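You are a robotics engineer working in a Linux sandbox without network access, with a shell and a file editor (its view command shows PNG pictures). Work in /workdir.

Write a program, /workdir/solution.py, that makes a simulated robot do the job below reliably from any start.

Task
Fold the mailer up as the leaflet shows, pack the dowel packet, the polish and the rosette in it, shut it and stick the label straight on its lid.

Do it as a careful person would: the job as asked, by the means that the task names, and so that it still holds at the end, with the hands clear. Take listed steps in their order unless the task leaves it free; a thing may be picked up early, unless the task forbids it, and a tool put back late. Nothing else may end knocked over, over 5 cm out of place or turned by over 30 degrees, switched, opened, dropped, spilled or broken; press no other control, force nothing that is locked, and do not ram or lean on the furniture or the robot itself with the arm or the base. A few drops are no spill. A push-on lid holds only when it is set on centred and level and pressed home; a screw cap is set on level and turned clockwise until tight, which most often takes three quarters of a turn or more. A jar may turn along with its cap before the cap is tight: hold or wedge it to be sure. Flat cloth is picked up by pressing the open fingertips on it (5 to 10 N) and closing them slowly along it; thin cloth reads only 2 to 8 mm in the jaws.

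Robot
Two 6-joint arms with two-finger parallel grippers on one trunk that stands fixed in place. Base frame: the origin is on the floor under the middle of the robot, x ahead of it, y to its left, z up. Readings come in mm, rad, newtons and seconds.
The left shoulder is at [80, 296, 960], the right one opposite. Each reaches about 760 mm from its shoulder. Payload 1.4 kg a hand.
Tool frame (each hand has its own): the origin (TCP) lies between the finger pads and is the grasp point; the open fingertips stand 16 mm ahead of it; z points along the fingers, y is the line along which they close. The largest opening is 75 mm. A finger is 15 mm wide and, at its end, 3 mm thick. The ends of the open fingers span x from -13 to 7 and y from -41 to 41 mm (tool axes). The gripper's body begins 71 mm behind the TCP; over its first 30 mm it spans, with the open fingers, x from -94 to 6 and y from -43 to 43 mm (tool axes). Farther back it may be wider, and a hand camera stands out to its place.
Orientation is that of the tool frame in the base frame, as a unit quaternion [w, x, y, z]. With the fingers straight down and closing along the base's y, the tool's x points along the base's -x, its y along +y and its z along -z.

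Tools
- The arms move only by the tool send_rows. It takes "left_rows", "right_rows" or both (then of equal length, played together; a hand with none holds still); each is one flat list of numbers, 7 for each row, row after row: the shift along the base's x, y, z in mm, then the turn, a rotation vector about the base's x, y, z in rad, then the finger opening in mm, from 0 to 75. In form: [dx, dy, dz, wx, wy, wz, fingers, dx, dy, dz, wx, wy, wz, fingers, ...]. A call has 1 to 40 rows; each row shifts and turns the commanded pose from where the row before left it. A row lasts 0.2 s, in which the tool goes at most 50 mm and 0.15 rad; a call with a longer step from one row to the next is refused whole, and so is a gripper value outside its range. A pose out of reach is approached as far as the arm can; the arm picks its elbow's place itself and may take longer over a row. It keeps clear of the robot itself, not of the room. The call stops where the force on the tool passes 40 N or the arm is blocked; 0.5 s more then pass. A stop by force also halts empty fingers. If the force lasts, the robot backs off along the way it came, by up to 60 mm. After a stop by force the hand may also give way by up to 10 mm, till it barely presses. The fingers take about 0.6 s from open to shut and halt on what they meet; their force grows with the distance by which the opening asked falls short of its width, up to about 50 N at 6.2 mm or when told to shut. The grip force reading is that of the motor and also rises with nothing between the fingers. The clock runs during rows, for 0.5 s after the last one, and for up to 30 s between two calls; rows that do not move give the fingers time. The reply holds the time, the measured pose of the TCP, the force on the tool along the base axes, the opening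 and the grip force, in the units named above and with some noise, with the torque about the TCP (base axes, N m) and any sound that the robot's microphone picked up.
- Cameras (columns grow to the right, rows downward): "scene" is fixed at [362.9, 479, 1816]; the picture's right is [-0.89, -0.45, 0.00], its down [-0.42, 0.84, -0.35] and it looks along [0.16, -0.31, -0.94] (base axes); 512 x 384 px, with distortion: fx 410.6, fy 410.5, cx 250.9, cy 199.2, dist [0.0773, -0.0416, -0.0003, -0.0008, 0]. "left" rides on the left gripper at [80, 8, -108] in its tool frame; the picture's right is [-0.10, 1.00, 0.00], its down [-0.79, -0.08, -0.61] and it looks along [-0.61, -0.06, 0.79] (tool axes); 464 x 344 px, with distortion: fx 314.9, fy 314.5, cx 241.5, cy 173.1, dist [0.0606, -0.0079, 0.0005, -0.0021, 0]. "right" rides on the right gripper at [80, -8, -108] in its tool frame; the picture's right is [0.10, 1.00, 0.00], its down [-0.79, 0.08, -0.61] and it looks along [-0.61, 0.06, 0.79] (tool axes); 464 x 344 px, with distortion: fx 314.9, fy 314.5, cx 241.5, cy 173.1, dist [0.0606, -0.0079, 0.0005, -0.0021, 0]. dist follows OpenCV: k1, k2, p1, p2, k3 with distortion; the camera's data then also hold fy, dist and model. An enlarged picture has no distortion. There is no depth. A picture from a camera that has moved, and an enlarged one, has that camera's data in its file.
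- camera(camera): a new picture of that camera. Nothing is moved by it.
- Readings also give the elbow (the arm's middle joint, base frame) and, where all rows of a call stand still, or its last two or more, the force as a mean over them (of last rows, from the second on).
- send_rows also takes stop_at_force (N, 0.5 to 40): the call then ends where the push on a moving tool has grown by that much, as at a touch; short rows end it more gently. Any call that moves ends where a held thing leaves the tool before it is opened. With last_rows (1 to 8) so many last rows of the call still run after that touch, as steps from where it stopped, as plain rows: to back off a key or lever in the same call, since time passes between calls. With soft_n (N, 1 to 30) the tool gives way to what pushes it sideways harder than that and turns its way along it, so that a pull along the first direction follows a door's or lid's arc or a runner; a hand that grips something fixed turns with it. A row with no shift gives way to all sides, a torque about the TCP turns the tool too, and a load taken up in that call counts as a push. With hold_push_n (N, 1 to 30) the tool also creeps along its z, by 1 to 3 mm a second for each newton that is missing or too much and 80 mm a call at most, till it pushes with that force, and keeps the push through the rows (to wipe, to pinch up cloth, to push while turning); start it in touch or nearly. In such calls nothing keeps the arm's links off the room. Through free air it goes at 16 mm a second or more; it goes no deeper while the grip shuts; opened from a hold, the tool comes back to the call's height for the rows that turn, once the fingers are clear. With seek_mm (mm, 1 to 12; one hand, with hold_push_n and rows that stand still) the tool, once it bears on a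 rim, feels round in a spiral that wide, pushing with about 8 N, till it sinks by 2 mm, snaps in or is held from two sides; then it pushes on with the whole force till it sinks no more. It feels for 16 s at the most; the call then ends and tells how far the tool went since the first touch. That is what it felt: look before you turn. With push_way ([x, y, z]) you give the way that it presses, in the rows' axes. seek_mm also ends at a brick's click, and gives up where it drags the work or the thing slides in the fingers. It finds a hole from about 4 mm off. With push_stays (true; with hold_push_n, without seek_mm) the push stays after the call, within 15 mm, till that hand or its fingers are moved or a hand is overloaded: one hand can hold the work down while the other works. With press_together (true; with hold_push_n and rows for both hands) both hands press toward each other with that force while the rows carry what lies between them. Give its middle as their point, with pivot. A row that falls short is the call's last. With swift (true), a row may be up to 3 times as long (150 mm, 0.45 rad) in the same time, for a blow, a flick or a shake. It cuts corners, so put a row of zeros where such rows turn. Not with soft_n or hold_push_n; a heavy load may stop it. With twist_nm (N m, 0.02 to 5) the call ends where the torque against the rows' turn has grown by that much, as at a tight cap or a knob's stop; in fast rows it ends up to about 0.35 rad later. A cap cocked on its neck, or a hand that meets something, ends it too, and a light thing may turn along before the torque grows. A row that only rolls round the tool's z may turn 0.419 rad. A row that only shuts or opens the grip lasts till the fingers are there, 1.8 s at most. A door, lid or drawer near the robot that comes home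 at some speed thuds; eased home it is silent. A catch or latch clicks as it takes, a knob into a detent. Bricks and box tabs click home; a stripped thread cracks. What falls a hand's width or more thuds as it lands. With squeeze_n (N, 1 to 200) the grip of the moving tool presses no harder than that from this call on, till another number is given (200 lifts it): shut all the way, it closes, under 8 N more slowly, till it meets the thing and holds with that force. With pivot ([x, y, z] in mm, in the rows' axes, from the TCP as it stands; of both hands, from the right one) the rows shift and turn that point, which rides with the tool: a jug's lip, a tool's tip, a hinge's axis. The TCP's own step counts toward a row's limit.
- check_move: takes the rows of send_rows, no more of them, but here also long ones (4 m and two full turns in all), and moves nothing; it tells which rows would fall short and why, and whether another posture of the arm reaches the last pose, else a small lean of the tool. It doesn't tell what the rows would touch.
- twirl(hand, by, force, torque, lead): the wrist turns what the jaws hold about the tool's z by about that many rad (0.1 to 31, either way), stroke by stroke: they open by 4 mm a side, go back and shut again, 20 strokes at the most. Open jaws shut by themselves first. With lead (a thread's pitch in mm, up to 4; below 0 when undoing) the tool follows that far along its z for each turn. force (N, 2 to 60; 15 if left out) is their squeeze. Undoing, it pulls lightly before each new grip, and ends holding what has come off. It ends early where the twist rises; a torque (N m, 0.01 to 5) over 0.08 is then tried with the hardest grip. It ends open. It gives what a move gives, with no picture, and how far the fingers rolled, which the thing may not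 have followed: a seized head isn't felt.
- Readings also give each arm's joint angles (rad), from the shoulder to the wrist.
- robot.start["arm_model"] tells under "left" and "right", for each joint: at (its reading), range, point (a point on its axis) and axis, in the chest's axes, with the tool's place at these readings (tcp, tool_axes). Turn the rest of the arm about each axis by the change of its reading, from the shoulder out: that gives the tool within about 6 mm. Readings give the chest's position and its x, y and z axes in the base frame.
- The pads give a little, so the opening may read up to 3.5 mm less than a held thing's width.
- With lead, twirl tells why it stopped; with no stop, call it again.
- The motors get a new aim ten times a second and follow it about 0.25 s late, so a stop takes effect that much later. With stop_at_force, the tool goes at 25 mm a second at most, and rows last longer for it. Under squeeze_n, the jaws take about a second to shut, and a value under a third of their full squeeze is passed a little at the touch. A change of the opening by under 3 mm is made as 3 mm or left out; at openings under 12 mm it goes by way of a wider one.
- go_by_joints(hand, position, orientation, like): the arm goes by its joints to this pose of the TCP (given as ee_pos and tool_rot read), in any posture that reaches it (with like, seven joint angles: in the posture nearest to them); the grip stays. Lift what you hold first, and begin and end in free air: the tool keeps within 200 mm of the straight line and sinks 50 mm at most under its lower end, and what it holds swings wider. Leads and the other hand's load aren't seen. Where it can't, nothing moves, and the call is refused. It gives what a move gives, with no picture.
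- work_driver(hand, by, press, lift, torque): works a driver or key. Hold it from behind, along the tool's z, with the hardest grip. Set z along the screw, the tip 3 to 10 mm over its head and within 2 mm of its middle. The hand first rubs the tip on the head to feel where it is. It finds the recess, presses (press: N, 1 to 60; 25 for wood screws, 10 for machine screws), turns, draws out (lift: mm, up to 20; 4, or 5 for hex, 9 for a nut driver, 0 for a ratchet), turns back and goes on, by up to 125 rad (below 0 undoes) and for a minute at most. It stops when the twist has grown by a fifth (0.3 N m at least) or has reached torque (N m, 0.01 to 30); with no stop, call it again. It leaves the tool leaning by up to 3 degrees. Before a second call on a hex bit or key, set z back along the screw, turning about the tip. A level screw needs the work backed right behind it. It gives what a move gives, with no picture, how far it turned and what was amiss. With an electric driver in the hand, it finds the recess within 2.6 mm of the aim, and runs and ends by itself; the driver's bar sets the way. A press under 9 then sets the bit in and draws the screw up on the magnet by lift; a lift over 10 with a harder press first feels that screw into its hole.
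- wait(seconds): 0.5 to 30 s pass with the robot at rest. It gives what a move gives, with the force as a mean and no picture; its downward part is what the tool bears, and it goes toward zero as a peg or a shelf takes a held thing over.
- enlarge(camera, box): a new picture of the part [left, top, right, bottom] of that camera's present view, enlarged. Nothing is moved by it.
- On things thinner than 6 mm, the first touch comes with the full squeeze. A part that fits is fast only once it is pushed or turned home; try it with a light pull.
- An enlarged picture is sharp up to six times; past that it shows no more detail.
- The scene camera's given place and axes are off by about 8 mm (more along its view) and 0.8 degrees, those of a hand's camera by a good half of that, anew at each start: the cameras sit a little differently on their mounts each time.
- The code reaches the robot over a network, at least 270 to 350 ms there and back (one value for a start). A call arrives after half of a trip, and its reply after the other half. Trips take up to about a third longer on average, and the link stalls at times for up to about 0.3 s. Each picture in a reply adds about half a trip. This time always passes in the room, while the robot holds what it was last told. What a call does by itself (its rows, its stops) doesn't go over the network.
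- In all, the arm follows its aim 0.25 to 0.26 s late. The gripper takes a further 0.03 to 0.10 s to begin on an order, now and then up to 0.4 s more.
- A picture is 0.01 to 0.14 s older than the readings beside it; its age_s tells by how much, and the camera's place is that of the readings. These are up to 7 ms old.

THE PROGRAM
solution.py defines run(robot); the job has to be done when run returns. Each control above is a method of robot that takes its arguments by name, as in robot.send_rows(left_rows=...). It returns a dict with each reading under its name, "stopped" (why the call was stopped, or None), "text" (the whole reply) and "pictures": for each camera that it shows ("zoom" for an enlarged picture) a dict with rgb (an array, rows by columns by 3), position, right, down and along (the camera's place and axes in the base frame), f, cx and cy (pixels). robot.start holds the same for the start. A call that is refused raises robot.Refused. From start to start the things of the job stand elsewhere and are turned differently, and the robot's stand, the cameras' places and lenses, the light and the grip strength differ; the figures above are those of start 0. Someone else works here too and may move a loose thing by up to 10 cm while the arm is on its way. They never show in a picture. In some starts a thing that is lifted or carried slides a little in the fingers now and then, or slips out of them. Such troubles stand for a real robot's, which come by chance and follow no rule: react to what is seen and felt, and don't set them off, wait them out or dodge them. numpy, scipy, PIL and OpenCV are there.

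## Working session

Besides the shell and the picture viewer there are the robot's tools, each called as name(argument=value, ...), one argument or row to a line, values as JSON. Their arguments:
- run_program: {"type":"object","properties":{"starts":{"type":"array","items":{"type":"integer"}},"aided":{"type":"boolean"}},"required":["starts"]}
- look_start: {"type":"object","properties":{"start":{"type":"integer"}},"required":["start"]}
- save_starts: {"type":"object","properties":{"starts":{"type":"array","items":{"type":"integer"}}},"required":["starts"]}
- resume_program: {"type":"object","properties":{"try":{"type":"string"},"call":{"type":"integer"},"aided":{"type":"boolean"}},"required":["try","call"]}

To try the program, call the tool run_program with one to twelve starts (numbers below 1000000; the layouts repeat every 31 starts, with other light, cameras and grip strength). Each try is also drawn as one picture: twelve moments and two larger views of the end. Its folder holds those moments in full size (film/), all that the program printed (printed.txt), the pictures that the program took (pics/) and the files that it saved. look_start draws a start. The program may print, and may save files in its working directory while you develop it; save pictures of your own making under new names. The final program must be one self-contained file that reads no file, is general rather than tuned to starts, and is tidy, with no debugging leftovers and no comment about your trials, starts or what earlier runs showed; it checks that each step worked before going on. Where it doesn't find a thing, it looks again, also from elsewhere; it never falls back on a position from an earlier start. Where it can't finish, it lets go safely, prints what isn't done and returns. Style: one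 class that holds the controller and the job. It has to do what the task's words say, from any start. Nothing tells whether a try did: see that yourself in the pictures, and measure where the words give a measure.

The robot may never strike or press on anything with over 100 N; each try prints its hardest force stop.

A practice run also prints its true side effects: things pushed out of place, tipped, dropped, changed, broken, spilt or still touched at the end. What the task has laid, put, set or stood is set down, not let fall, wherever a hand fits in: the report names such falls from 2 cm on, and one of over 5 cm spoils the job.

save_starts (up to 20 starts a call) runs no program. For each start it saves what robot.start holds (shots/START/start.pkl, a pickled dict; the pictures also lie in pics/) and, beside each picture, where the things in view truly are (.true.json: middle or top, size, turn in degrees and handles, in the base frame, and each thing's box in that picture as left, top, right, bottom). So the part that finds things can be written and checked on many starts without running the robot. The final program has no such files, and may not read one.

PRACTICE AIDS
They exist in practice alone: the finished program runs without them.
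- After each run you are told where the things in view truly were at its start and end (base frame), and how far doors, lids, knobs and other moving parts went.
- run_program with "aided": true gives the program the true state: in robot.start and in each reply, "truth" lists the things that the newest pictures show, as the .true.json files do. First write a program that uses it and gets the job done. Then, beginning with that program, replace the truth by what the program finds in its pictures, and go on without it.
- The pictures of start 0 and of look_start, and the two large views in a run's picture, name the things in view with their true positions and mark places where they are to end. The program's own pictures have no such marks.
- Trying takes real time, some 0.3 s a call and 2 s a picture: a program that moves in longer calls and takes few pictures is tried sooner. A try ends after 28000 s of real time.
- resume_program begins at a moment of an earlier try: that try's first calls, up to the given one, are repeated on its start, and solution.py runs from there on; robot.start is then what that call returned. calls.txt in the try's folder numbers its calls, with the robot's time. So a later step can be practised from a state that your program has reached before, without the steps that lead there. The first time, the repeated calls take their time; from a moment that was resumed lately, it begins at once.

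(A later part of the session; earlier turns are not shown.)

```bash
cd /workdir; ls; ls dev dev/src runs; cat dev/build.sh; cat dev/src/10_head.py
```

```text
dev
pics
runs
shots
solution.py
start0
state
dev:
__pycache__
base.py
build.sh
cal1.py
cal2.py
cal3.py
cal4.py
dev.py
job.py
lag.py
lib.py
mont.py
rect.py
src
tip.py
vis.py

dev/src:
10_head.py
20_arm.py

runs:
003_start2
004_start6
005_start6
006_start13
007_start20
007_start21
008_start20
009_start20
010_start20
011_start20
012_start20
013_start20
014_start20
015_start20
016_start20
017_start20
018_start20
#!/bin/sh
cat /workdir/dev/src/*.py > /workdir/dev/job.py
"""Fold a mailer from its flat blank, pack three things in it, shut it and label it.

Units are mm, N and degrees; joint angles are in rad. Poses are those of the true fingertips. The box's own frame
has its origin under the middle of the base, x to the right of the box, y toward the lid and z up.
"""
from itertools import product

import cv2
import numpy as np
from scipy.ndimage import map_coordinates
from scipy.optimize import least_squares
from scipy.spatial import cKDTree
from scipy.spatial.distance import cdist

TABLE = 740.0
CARD = 3.0
X, Y, Z = np.eye(3)
MIDDLE = np.array([450.0, 150.0, TABLE])

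SIDES = {"left": -1, "right": 1}
OTHER = {"left": "right", "right": "left"}
JOINTS = [0, 1, 3, 4, 5, 6]
TIP = np.array([-1.0, 0.0, 16.0])
DOWN = np.diag([-1.0, 1.0, -1.0])
FRICTION = np.radians([0.33, 1.2, 0.9, 0.85, 0.75, 0.7])
DEADBAND = np.radians([0.05, 0.05, 0.07, 0.1, 0.1, 0.3])
PLAY = np.radians([0.2, 0.08, 0.05, 0.06, 0.1, 0.09])
STIFFNESS = np.array([80e3, 80e3, 80e3, 40e3, 40e3, 40e3])
# Spread of an arm's errors: joint zeros, foot shift and tilt, camera shift and turn, sag, link lengths.
ARM_ERRORS = np.r_[0.015, 0.03, 0.03, 0.04, 0.04, 0.05, [10.0] * 3, 0.006, 0.012, 0.005, [4.5] * 3, [0.007] * 3,
                   0.002, 0.002, 0.01, [3.0] * 4]

# Balls that cover a hand, from the fingertips back: x, y, z from the tips, the finger they ride on, radius.
HAND = np.array([(x, s * y, z, s, r) for x, y, z, r in
                 [(0, 1, -5, 6), (-1, 2, -17, 7), (-13, 2, -20, 7), (-4, 5, -38, 10), (-24, 5, -40, 10),
                  (-7, 9, -60, 13), (-30, 9, -60, 13), (-50, 9, -66, 13),
                  (-10, 12, -80, 15), (-44, 12, -80, 15), (-78, 12, -82, 15)] for s in (-1, 1)]
                + [(x, y, -101, 0, 17) for x in (-9, -44, -78) for y in (-40, -14, 14, 40)]
                + [(-44, 0, -140, 0, 36), (-44, 0, -182, 0, 38), (8, 0, -135, 0, 14), (35, 0, -133, 0, 13),
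                   (58, 0, -130, 0, 13), (84, 0, -127, 0, 26)], float)
FINGER_BALLS = 10
# Balls along the links: link, part of its length, radius.
ARM = [(2, 0.5, 40), (1, 1.0, 42), (1, 0.8, 38), (1, 0.6, 40), (1, 0.4, 44), (1, 0.2, 50), (1, 0.0, 52), (0, 0.6, 45)]
RADII = np.r_[HAND[:, 4], [r for _, _, r in ARM]]

# The blank's right half: parent, a point on the hinge, the way out from the hinge, outline.
HALF_BLANK = {
    "base": (None, (0, 0), (0, 1), [(0, -51.6), (93.2, -51.6), (93.2, 51.6), (0, 51.6)]),
    "front wall": ("base", (0, -51.6), (0, -1),
                   [(0, -93), (5.2, -94.4), (9.1, -98.2), (10.5, -103.8), (89.7, -103.8), (89.7, -51.6), (0, -51.6)]),
    "back wall": ("base", (0, 51.6), (0, 1), [(0, 51.6), (89.7, 51.6), (89.7, 104.6), (0, 104.6)]),
    "lid": ("back wall", (0, 104.6), (0, 1), [(0, 104.6), (81.5, 104.6), (81.5, 204), (0, 204)]),
    "tuck": ("lid", (0, 204), (0, 1),
             [(0, 204), (77, 204), (77, 229.5), (75.6, 237), (70.7, 245.3), (63, 250.2), (55, 251.7), (0, 251.7)]),
    "front ear": ("front wall", (89.7, -72), (1, 0),
                  [(89.7, -101.8), (111, -100.4), (135.5, -85.8), (135.5, -58.3), (131.5, -54), (89.7, -54)]),
    "back ear": ("back wall", (89.7, 72), (1, 0),
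                 [(89.7, 54.7), (131.5, 54.7), (135.7, 58.5), (135.7, 86), (111, 100.6), (89.7, 102.3)]),
    "wing": ("lid", (81.5, 162), (1, 0), [(81.5, 107), (88.5, 108.3), (96.5, 112), (104.5, 118.5), (112, 127.5),
                                          (125.4, 149.5), (125.4, 182.5), (81.5, 197.5)]),
    "outer wall": ("base", (93.2, 0), (1, 0),
                   [(93.2, -51.6), (100, -52.6), (146.2, -52.6), (146.2, 52.4), (100, 52.4), (93.2, 51.6)]),
    "wall top": ("outer wall", (146.2, 0), (1, 0), [(146.2, -48.8), (153.15, -48.4), (153.15, 48.4), (146.2, 48.8)]),
    "inner wall": ("wall top", (153.15, 0), (1, 0), [(153.15, -48.4), (202, -45.7), (202, -9), (204.4, -8),
                                                     (204.4, 8), (202, 9), (202, 45.7), (153.15, 48.4)]),
}
SLOT = (83.6, 88.0, 10.7)


def vec(*a):
    return np.array(a, float)


def unit(v):
    return v / np.linalg.norm(v, axis=-1, keepdims=True)


def exp(v):
    return cv2.Rodrigues(np.asarray(v, float))[0]


def log(R):
    w = 0.5 * vec(R[2, 1] - R[1, 2], R[0, 2] - R[2, 0], R[1, 0] - R[0, 1])
    s, c = np.linalg.norm(w), 0.5 * (np.trace(R) - 1)
    if s < 1e-4:
        return w if c > 0 else cv2.Rodrigues(R)[0].ravel()
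    return w * np.arctan2(s, c) / s


def turn(axis, degrees):
    return exp(np.asarray(axis) * np.radians(degrees))


def cos(degrees):
    return np.cos(np.radians(degrees))


def sin(degrees):
    return np.sin(np.radians(degrees))


def heading(v):
    return np.degrees(np.arctan2(v[1], v[0]))


def wrap(degrees, period=360):
    return (degrees + period / 2) % period - period / 2


def cross(a, b):
    return np.stack([a[..., 1] * b[..., 2] - a[..., 2] * b[..., 1], a[..., 2] * b[..., 0] - a[..., 0] * b[..., 2],
                     a[..., 0] * b[..., 1] - a[..., 1] * b[..., 0]], -1)


def dot(a, b):
    return (a * b).sum(-1)


def tool_axes(along, across):
    """Axes of a hand whose fingers point one way and close as nearly as they can along another."""
    z = unit(np.asarray(along, float))
    y = unit(across - z * (z @ across))
    return np.array([cross(y, z), y, z]).T


def camera_axes(pic):
    u, _, vt = np.linalg.svd(np.array([pic["right"], pic["down"], pic["along"]], float).T)
    return u @ vt


def pixel(d, pic):
    """Pixels of points given in the camera's own axes."""
    z = np.maximum(d[..., 2], 1.0)
    x, y = d[..., 0] / z, d[..., 1] / z
    k = pic.get("dist", np.zeros(5))
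    r2 = np.minimum(x * x + y * y, 2.0)
    m = 1 + k[0] * r2 + k[1] * r2 * r2
    return np.stack([pic["f"] * (x * m + 2 * k[2] * x * y + k[3] * (r2 + 2 * x * x)) + pic["cx"],
                     pic.get("fy", pic["f"]) * (y * m + k[2] * (r2 + 2 * y * y) + 2 * k[3] * x * y) + pic["cy"]], -1)


def project(points, pic):
    return pixel((points - pic["at"]) @ pic["R"], pic)


def rays(uv, pic):
    """Unit rays through pixels, in the base frame."""
    d = np.zeros(np.shape(uv)[:-1] + (3,)) + Z
    for _ in range(4):
        d[..., :2] += (uv - pixel(d, pic)) / pic["f"]
    return unit(d) @ pic["R"].T


def sample(image, uv, outside=0.0):
    return map_coordinates(image, np.moveaxis(uv[..., ::-1], -1, 0), order=1, cval=outside)


def chroma(rgb):
    """How much redder than blue each pixel is, whatever its brightness."""
    f = cv2.GaussianBlur(rgb.astype(np.float32), (0, 0), 0.8)
    return (f[..., 0] - f[..., 2]) / (f.sum(2) + 20)


def disc(radius):
    return cv2.getStructuringElement(cv2.MORPH_ELLIPSE, (2 * radius + 1,) * 2)


def blank_panels():
    """Each panel's hinge, its map (4 pixels a mm), and points over its face and along its rim."""
    panels = {}
    for part, (parent, hinge, way, outline) in HALF_BLANK.items():
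        outline = np.array(outline, float)
        if way[0] == 0:
            layouts = [(part, parent, 1, np.r_[outline, outline[::-1] * [-1, 1]])]
        else:
            layouts = [(f"{side} {part}", parent if parent in panels else f"{side} {parent}", s, outline[::s] * [s, 1])
                       for side, s in SIDES.items()]
        for name, mother, s, polygon in layouts:
            polygon = polygon[(polygon[:, 0] != 0) | (part == "front wall") & (polygon[:, 1] < -60)]
            loops = [polygon] + [vec((a, -SLOT[2]), (a, SLOT[2]), (b, SLOT[2]), (b, -SLOT[2]))
                                 for a, b in (SLOT[:2], (-SLOT[1], -SLOT[0])) if part == "base"]
            rim, normals = [], []
            for loop in loops:
                for a, b in zip(loop, np.roll(loop, -1, 0)):
                    length = np.linalg.norm(b - a)
                    count = int((length - 1) / 4)
                    for u in (np.arange(count) + 0.5) / max(count, 1):
                        rim.append([*(a + (b - a) * (1.5 + u * (length - 3)) / length), CARD / 2])
                        normals.append([(b - a)[1] / length, (a - b)[0] / length, 0])
            corner = polygon.min(0) - 1
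            image = np.zeros((4 * (np.ptp(polygon, axis=0) + 2)).astype(int)[::-1], np.uint8)
            cv2.fillPoly(image, [np.round(4 * (loop - corner)).astype(np.int32) for loop in loops], 1)
            face = np.argwhere(image[14::28, 14::28])[:, ::-1] * 7 + 3.5 + corner
            out = vec(s * way[0], way[1], 0)
            panels[name] = dict(parent=mother, hinge=vec(s * hinge[0], hinge[1], CARD / 2), out=out, axis=cross(out, Z),
                                corner=corner, map=image, rim=np.array(rim), normals=np.array(normals),
                                points=np.r_[rim, np.c_[face, np.full(len(face), CARD / 2)]],
                                chain=[name] + (panels[mother]["chain"] if mother else []))
            panels[name]["length"] = np.percentile((panels[name]["rim"] - panels[name]["hinge"]) @ out, 90)
    return panels


PANELS = blank_panels()
NAMES = list(PANELS)


def panel_frames(angles):
    """For each panel, the turn and shift that take it from the flat blank to its folded place."""
    frames = {"base": (np.eye(3), np.zeros(3))}
    for name in NAMES[1:]:
        panel = PANELS[name]
        R, t = frames[panel["parent"]]
        folded = R @ turn(panel["axis"], angles[name])
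        frames[name] = folded, t + (R - folded) @ panel["hinge"]
    return frames


def card_points(angles):
    return np.concatenate([PANELS[name]["points"] @ R.T + t for name, (R, t) in panel_frames(angles).items()])


def cast(origin, directions, frames):
    """The panel that each ray meets first (-1 for none), and how far off."""
    first, distance = np.full(len(directions), -1), np.full(len(directions), 1e5)
    for index, (name, (R, t)) in enumerate(frames.items()):
        panel, o, d = PANELS[name], (origin - t) @ R, directions @ R
        far = ((CARD if o[2] > CARD / 2 else 0) - o[2]) / np.where(d[:, 2] == 0, 1e-9, d[:, 2])
        size = np.array(panel["map"].shape[::-1])
        u, v = np.clip(4 * (o[:2] + far[:, None] * d[:, :2] - panel["corner"]) + 0.5, 0, size - 1).astype(int).T
        hit = (panel["map"][v, u] > 0) & (far > 0) & (far < distance)
        first[hit], distance[hit] = index, far[hit]
    return first, distance


def box_frame(place):
    return turn(Z, place[2]), vec(place[0], place[1], TABLE)


class Failure(Exception):
    """A step that could not be done."""
```

```bash
cd /workdir; cat dev/src/20_arm.py
```

```text
class MailerJob:
    """The controller of both arms, and the job."""

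    def __init__(self, robot):
        self.robot = robot
        self.now = robot.start
        self.lens = robot.start["pictures"]
        self.rng = np.random.default_rng(0)
        self.chain, self.mount, self.fix, self.apex = {}, {}, {}, {}
        self.aim, self.command, self.band, self.way, self.grip = {}, {}, {}, {}, {}
        self.scene_fix = np.zeros(6)
        self.sightings, self.places = [], []
        self.place, self.angles = None, dict.fromkeys(NAMES[1:], 0.0)
        self.edge, self.clutter, self.feeder, self.things = 0.0, np.zeros((0, 3)), None, {}
        for hand in SIDES:
            self.chain[hand] = self.read_chain(robot.start["arm_model"][hand])
            self.fix[hand] = np.zeros(len(ARM_ERRORS))
            self.chain[hand]["zero"] += self.chain[hand]["at"] - self.solve(hand, *self.true_pose(
                hand, self.chain[hand]["at"])[:2])[0]
            self.aim[hand], self.command[hand] = self.joints(hand), self.joints(hand)
            self.band[hand], self.way[hand] = np.array([-FRICTION, FRICTION]), np.zeros(6)
            self.grip[hand] = 75.0
            p, R = self.forward(hand, self.aim[hand])[:2]
            self.mount[hand] = R.T @ (self.lens[hand]["position"] - p), R.T @ camera_axes(self.lens[hand])

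    # ---------------------------------------------------------------- kinematics

    def read_chain(self, model):
        lift = vec(*self.now["chest position"]).round(-1)
        axes, points = unit(np.array(model["axis"], float)[JOINTS]), np.array(model["point"])[JOINTS] + lift
        u, _, vt = np.linalg.svd(np.array(model["tool_axes"], float).T)
        tcp, wrist = np.array(model["tcp"]) + lift, points[4] + axes[4] * dot(points[5] - points[4], axes[4])
        foot = vec(*points[0, :2], points[1, 2])
        return dict(at=np.array(model["at"])[JOINTS], range=np.array(model["range"])[JOINTS], point=points, axis=axes,
                    tcp=tcp, R=u @ vt, foot=foot, hand=(tcp - wrist) @ u @ vt + TIP, zero=np.zeros(6),
                    bones=np.linalg.norm(np.diff([foot, *points[1:4], wrist], axis=0), axis=1))

    def forward(self, hand, q):
        """TCP pose by the motors' model, with the joints' points and axes."""
        c = self.chain[hand]
        R, t, points, axes = np.eye(3), np.zeros(3), [], []
        for point, axis, angle in zip(c["point"], c["axis"], q - c["at"]):
            points.append(R @ point + t)
            axes.append(R @ axis)
            R = R @ exp(axis * angle)
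            t = points[-1] - R @ point
        return R @ c["tcp"] + t, R @ c["R"], np.array(points), np.array(axes)

    def true_pose(self, hand, q, fix=None):
        """Fingertip pose with the calibration applied, and its Jacobian."""
        fix = self.fix[hand] if fix is None else fix
        p, R, points, axes = self.forward(hand, q + fix[:6])
        lever = p + R @ vec(-40, 0, -120) - points[1:4]
        sag = fix[18:21] * (lever[:, 0] * axes[1:4, 1] - lever[:, 1] * axes[1:4, 0]) / 100
        move = sag @ cross(axes[1:4], p - points[1:4]) + fix[21:25] @ unit(np.diff(points[:5], axis=0))
        tilt = exp(fix[9:12])
        R = tilt @ exp(sag @ axes[1:4]) @ R
        tip = tilt @ (p + move - MIDDLE) + MIDDLE + fix[6:9] + R @ TIP
        return tip, R, np.vstack([cross(axes, p + R @ TIP - points).T, axes.T])

    def solve(self, hand, tips, Rs):
        """Rough joint angles for many poses at once, and how far they keep from the joints' limits."""
        c, fix = self.chain[hand], self.fix[hand]
        tilt, (offset, upper, fore, knuckle) = exp(fix[9:12]), c["bones"] + fix[21:25]
        Rs = tilt.T @ Rs
        w = (tips - MIDDLE - fix[6:9]) @ tilt + MIDDLE - Rs @ c["hand"] - c["foot"]
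        out = unit(w * [1, 1, 0])
        side, z = cross(Z, out), Rs[..., 2]
        pitch = np.arctan2(dot(z, out), z[..., 2]) % (2 * np.pi)
        r, h = dot(w, out) - offset - knuckle * np.sin(pitch), w[..., 2] - knuckle * np.cos(pitch)
        bend = np.arccos(np.clip((r * r + h * h - upper ** 2 - fore ** 2) / (2 * upper * fore), -1, 1))
        lean = np.arctan2(r, h) - np.arctan2(fore * np.sin(bend), upper + fore * np.cos(bend))
        q = np.stack([-np.arctan2(out[..., 1], out[..., 0]), lean, bend, pitch - lean - bend,
                      np.arcsin(np.clip(dot(z, side), -1, 1)),
                      np.arctan2(-dot(Rs[..., 0], side), dot(Rs[..., 1], side))], -1) + c["zero"] - fix[:6]
        low, high = c["range"].T
        return q, np.minimum(np.minimum(q - low, high - q).min(-1), bend - 0.3)

    def balls(self, hand, q, opening):
        """Centres of the balls that cover an arm, for many joint angles at once."""
        c, fix = self.chain[hand], self.fix[hand]
        a = np.moveaxis(q + fix[:6] - c["zero"], -1, 0)[..., None]
        out = X * np.cos(a[0]) - Y * np.sin(a[0])
        side = cross(Z, out)
        bones = c["bones"] + fix[21:25]
        points = [c["foot"] + bones[0] * out]
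        for length, pitch in zip(bones[1:], np.cumsum(a[1:4], 0)):
            along = out * np.sin(pitch) + Z * np.cos(pitch)
            points.append(points[-1] + length * along)
        z, y = along * np.cos(a[4]) + side * np.sin(a[4]), side * np.cos(a[4]) - along * np.sin(a[4])
        y = y * np.cos(a[5]) + cross(y, z) * np.sin(a[5])
        local = HAND[:, :3] + c["hand"] + np.multiply.outer(opening, HAND[:, 3])[..., None] * Y / 2
        centres = np.concatenate([points[3][..., None, :] + local @ np.stack([cross(y, z), y, z], -2),
                                  np.stack([points[i] + u * (points[i + 1] - points[i]) for i, u, _ in ARM], -2)], -2)
        return (centres - MIDDLE) @ exp(fix[9:12]).T + MIDDLE + fix[6:9]

    def inverse(self, hand, tip, R, q=None):
        """Joint angles for a true fingertip pose."""
        weight = vec(1, 1, 1, 120, 120, 120)
        low, high = self.chain[hand]["range"].T + [[0.03], [-0.03]]
        low[2] += 0.25
        q = np.clip(self.solve(hand, tip, R)[0] if q is None else q, low, high)
        for _ in range(30):
            p1, R1, J = self.true_pose(hand, q)
            e = np.r_[tip - p1, log(R @ R1.T)] * weight
            if np.linalg.norm(e) < 0.05:
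                break
            J = J * weight[:, None]
            step = np.linalg.solve(J.T @ J + 10 * np.eye(6), J.T @ e)
            q = np.clip(q + step * min(1.0, 0.4 / np.abs(step).max()), low, high)
        if np.linalg.norm(e) > 5:
            raise Failure(f"the {hand} hand cannot reach {np.round(tip)}")
        return q

    def joints(self, hand):
        """The motors' angles, steadied with the reading of the TCP."""
        q = np.array(self.now[hand + "_joint angles"], float)[JOINTS]
        p, _, points, axes = self.forward(hand, q)
        J = cross(axes, p - points).T
        return q + J.T @ np.linalg.solve(J @ J.T + 200 ** 2 * np.eye(3), self.now[hand + "_ee_pos"] - p)

    def links(self, hand):
        return self.joints(hand) - PLAY * self.way[hand]

    def pose(self, hand):
        return self.true_pose(hand, self.links(hand))[:2]

    def goal(self, hand):
        return self.true_pose(hand, self.aim[hand])[:2]

    def force(self, hand):
        return np.array(self.now[hand + "_wrist_force"], float)

    def width(self, hand):
        return self.now[hand + "_gripper_width"]

    # ---------------------------------------------------------------- motion

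    def call(self, name, **args):
        reply = getattr(self.robot, name)(**args)
        if "left_ee_pos" in reply:
            self.now = reply
        return reply

    def play(self, plans, **options):
        """Send lists of (commanded joint angles, opening), one list for each hand."""
        count = max(len(plan) for plan in plans.values())
        for first in range(0, count, 40):
            args = {}
            for hand, plan in plans.items():
                rows = []
                p0, R0 = self.forward(hand, self.command[hand])[:2]
                for i in range(first, min(count, first + 40)):
                    self.command[hand], self.grip[hand] = plan[min(i, len(plan) - 1)]
                    p1, R1 = self.forward(hand, self.command[hand])[:2]
                    rows += [*(p1 - p0), *log(R1 @ R0.T), self.grip[hand]]
                    p0, R0 = p1, R1
                args[hand + "_rows"] = [float(v) for v in rows]
            reply = self.call("send_rows", **args, **options)
            if reply["stopped"]:
                for hand in plans:
                    self.command[hand], self.aim[hand] = self.joints(hand), self.links(hand)
                break
        return reply

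    def track(self, hand, path):
        """Commands that take the joints along (angles, opening, force), ahead of their friction."""
        plan, last, (low, high) = [], self.command[hand], self.band[hand]
        at = self.links(hand)
        lead = np.clip(last - at, low - PLAY, high + PLAY)
        for q, grip, force in path:
            moves = np.abs(q - at) > DEADBAND
            self.way[hand] = np.where(moves, np.sign(q - at), self.way[hand])
            lead = np.where(moves, np.where(q > at, high + PLAY, low - PLAY), lead)
            at = np.where(moves, q, at)
            steps = [at + lead]
            if force is not None:
                give = self.true_pose(hand, q)[2][:3].T @ force / STIFFNESS
                hold = (high + low) / 2 + (high - low) / 2 * np.tanh(give / 0.005)
                steps = [q + give + np.where(np.abs(q - self.aim[hand]) > 4e-4, lead, hold)]
            if not plan and np.abs(steps[0] - q + self.aim[hand] - last).max() > 0.01:
                steps.insert(0, steps[0] - q + self.aim[hand])
            for step in steps:
                (p0, R0), (p1, R1) = self.forward(hand, last)[:2], self.forward(hand, step)[:2]
                n = int(max(np.linalg.norm(p1 - p0) / 46, np.linalg.norm(log(R1 @ R0.T)) / 0.135)) + 1
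                plan += [(last + (step - last) * (i + 1) / n, grip) for i in range(n)]
                last = step
            self.aim[hand] = q
        return plan

    def learn_friction(self, hand, before):
        """After a move through free air, the joints' lags show their friction here."""
        q = self.joints(hand)
        lag = self.command[hand] - q
        for edge, s in zip(self.band[hand], (-1, 1)):
            shown = (self.way[hand] == s) & ((np.abs(q - before) > 0.002) | (s * lag > s * edge))
            edge[shown] = s * np.clip(s * lag, 0.4 * FRICTION, 1.7 * FRICTION)[shown]

    def trace(self, hand, stops, step):
        """Joint path along straight lines through stops of (tip, axes, opening, force); None keeps a value."""
        q, grip, path = self.aim[hand], self.grip[hand], []
        p0, R0 = self.goal(hand)
        for stop in stops:
            p1, R1, opening, force = (*stop, None, None, None)[:4]
            p1, R1 = p0 if p1 is None else p1, R0 if R1 is None else R1
            start, grip = grip, grip if opening is None else float(opening)
            spin = log(R1 @ R0.T)
            n = int(max(np.linalg.norm(p1 - p0) / step, np.linalg.norm(spin) / min(0.12, step / 100),
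                        abs(grip - start) / (2 * step))) + 1
            for u in (np.arange(n) + 1) / n:
                q = self.inverse(hand, p0 + (p1 - p0) * u, exp(spin * u) @ R0, q)
                path.append((q, start + (grip - start) * u, force))
            p0, R0 = p1, R1
        return path

    def move(self, hand, *stops, step=15.0, exact=None, rest=0, **options):
        return self.move_both({hand: stops}, step, exact, rest, **options)

    def move_both(self, stops, step=15.0, exact=None, rest=0, **options):
        """With exact (mm), the move ends in free air and is repeated till the tips are that near their goal."""
        before = {hand: self.joints(hand) for hand in stops}
        paths = {hand: self.trace(hand, way, step) for hand, way in stops.items()}
        plans = {hand: self.track(hand, path) for hand, path in paths.items()}
        reply = self.play({hand: plan + plan[-1:] * (3 if exact else rest) for hand, plan in plans.items()}, **options)
        for again in (True, True, True, False) if exact and not reply["stopped"] else ():
            plans = {}
            for hand in before:
                self.learn_friction(hand, before[hand])
                (p, R), (goal, axes) = self.pose(hand), self.goal(hand)
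                if again and np.linalg.norm(np.r_[p - goal, 50 * log(R @ axes.T)]) > exact:
                    plan = self.track(hand, [(self.aim[hand], self.grip[hand], None)])
                    plans[hand] = plan + plan[-1:] * 2
            before = {hand: self.joints(hand) for hand in plans}
            if plans:
                self.play(plans)
        return reply

    def obstacles(self):
        """Points on everything that stands on the table, but for the mailer."""
        groups = [self.clutter] + [thing["points"] for thing in self.things.values()]
        return np.concatenate(groups + ([self.feeder] if self.feeder is not None else []) + [[2000 * X]])

    def gaps(self, balls, room, card=None, place=None, other=None):
        """Each ball's distance from the table, the room's points, the card's points and the other arm's balls."""
        gap = np.minimum(np.hypot(np.maximum(balls[..., 2] - TABLE, 0), np.maximum(self.edge - balls[..., 0], 0)),
                         room.query(balls, distance_upper_bound=120)[0])
        if card is not None:
            M, origin = box_frame(place)
            gap = np.minimum(gap, card.query((balls - origin) @ M, distance_upper_bound=120)[0] - CARD / 2)
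        if other is not None:
            gap = np.minimum(gap, (cdist(balls.reshape(-1, 3), other) - RADII).min(1).reshape(gap.shape))
        return gap - RADII

    def surroundings(self, hand):
        other = self.balls(OTHER[hand], self.links(OTHER[hand]), self.width(OTHER[hand]))
        card = None if self.place is None else cKDTree(card_points(self.angles))
        return cKDTree(self.obstacles()), card, self.place, other

    def travel(self, hand, goal, opening=None, load=0.0):
        """Go by the joints, round whatever is in the way; a load reaches that far round the fingertips."""
        start, around = self.aim[hand], self.surroundings(hand)
        opening = self.grip[hand] if opening is None else opening
        extra = load * (np.arange(len(RADII)) < 2)

        def spare(q):
            return np.minimum(*(self.gaps(self.balls(hand, q, w), *around) for w in (opening, self.grip[hand]))) - extra

        def line(a, b, step):
            n = int(np.abs((b - a) * [1.3, 1.3, 1.1, 0.8, 0.8, 0.6]).max() / step) + 1
            return a + (b - a) * (np.arange(n)[:, None] + 1) / n

        def clear(route):
            q = np.concatenate([line(a, b, 0.035) for a, b in zip(route, route[1:])])
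            needs = [np.minimum(spare(end) - 1 + 40 * np.abs(q - end).max(1)[:, None], 25) for end in (start, goal)]
            return (spare(q) > np.minimum(*needs)).all()

        def raised(q, amount):
            return np.clip(q + amount * (vec(0, -0.4, 0, 0.25, 0, 0) + self.rng.normal(0, 0.18, 6)), low, high)

        low, high = self.chain[hand]["range"].T + [[0.1], [-0.1]]
        low[2] += 0.45
        routes = [[start, goal]]
        for amount in np.linspace(0.3, 2.5, 120):
            routes += [[start, raised((start + goal) / 2, amount), goal],
                       [start, raised(start, amount / 2), raised(goal, amount / 2), goal]]
        route = next((route for route in routes if clear(route)), None)
        if route is None:
            raise Failure(f"the {hand} arm finds no free way")
        path = [(q, opening, None) for a, b in zip(route, route[1:]) for q in line(a, b, 0.075)]
        plan = self.track(hand, path)
        if self.play({hand: plan + plan[-1:]})["stopped"]:
            raise Failure(f"the {hand} arm met something on its way")

    def go(self, hand, tip, R, opening=None, load=0.0):
        self.travel(hand, self.inverse(hand, tip, R), opening, load)

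    def park(self, *hands):
        for hand in hands:
            out = vec(0.45, -0.9 * SIDES[hand], 0)
            self.go(hand, self.chain[hand]["foot"] + 270 * out, turn(Z, heading(out)) @ DOWN)
```

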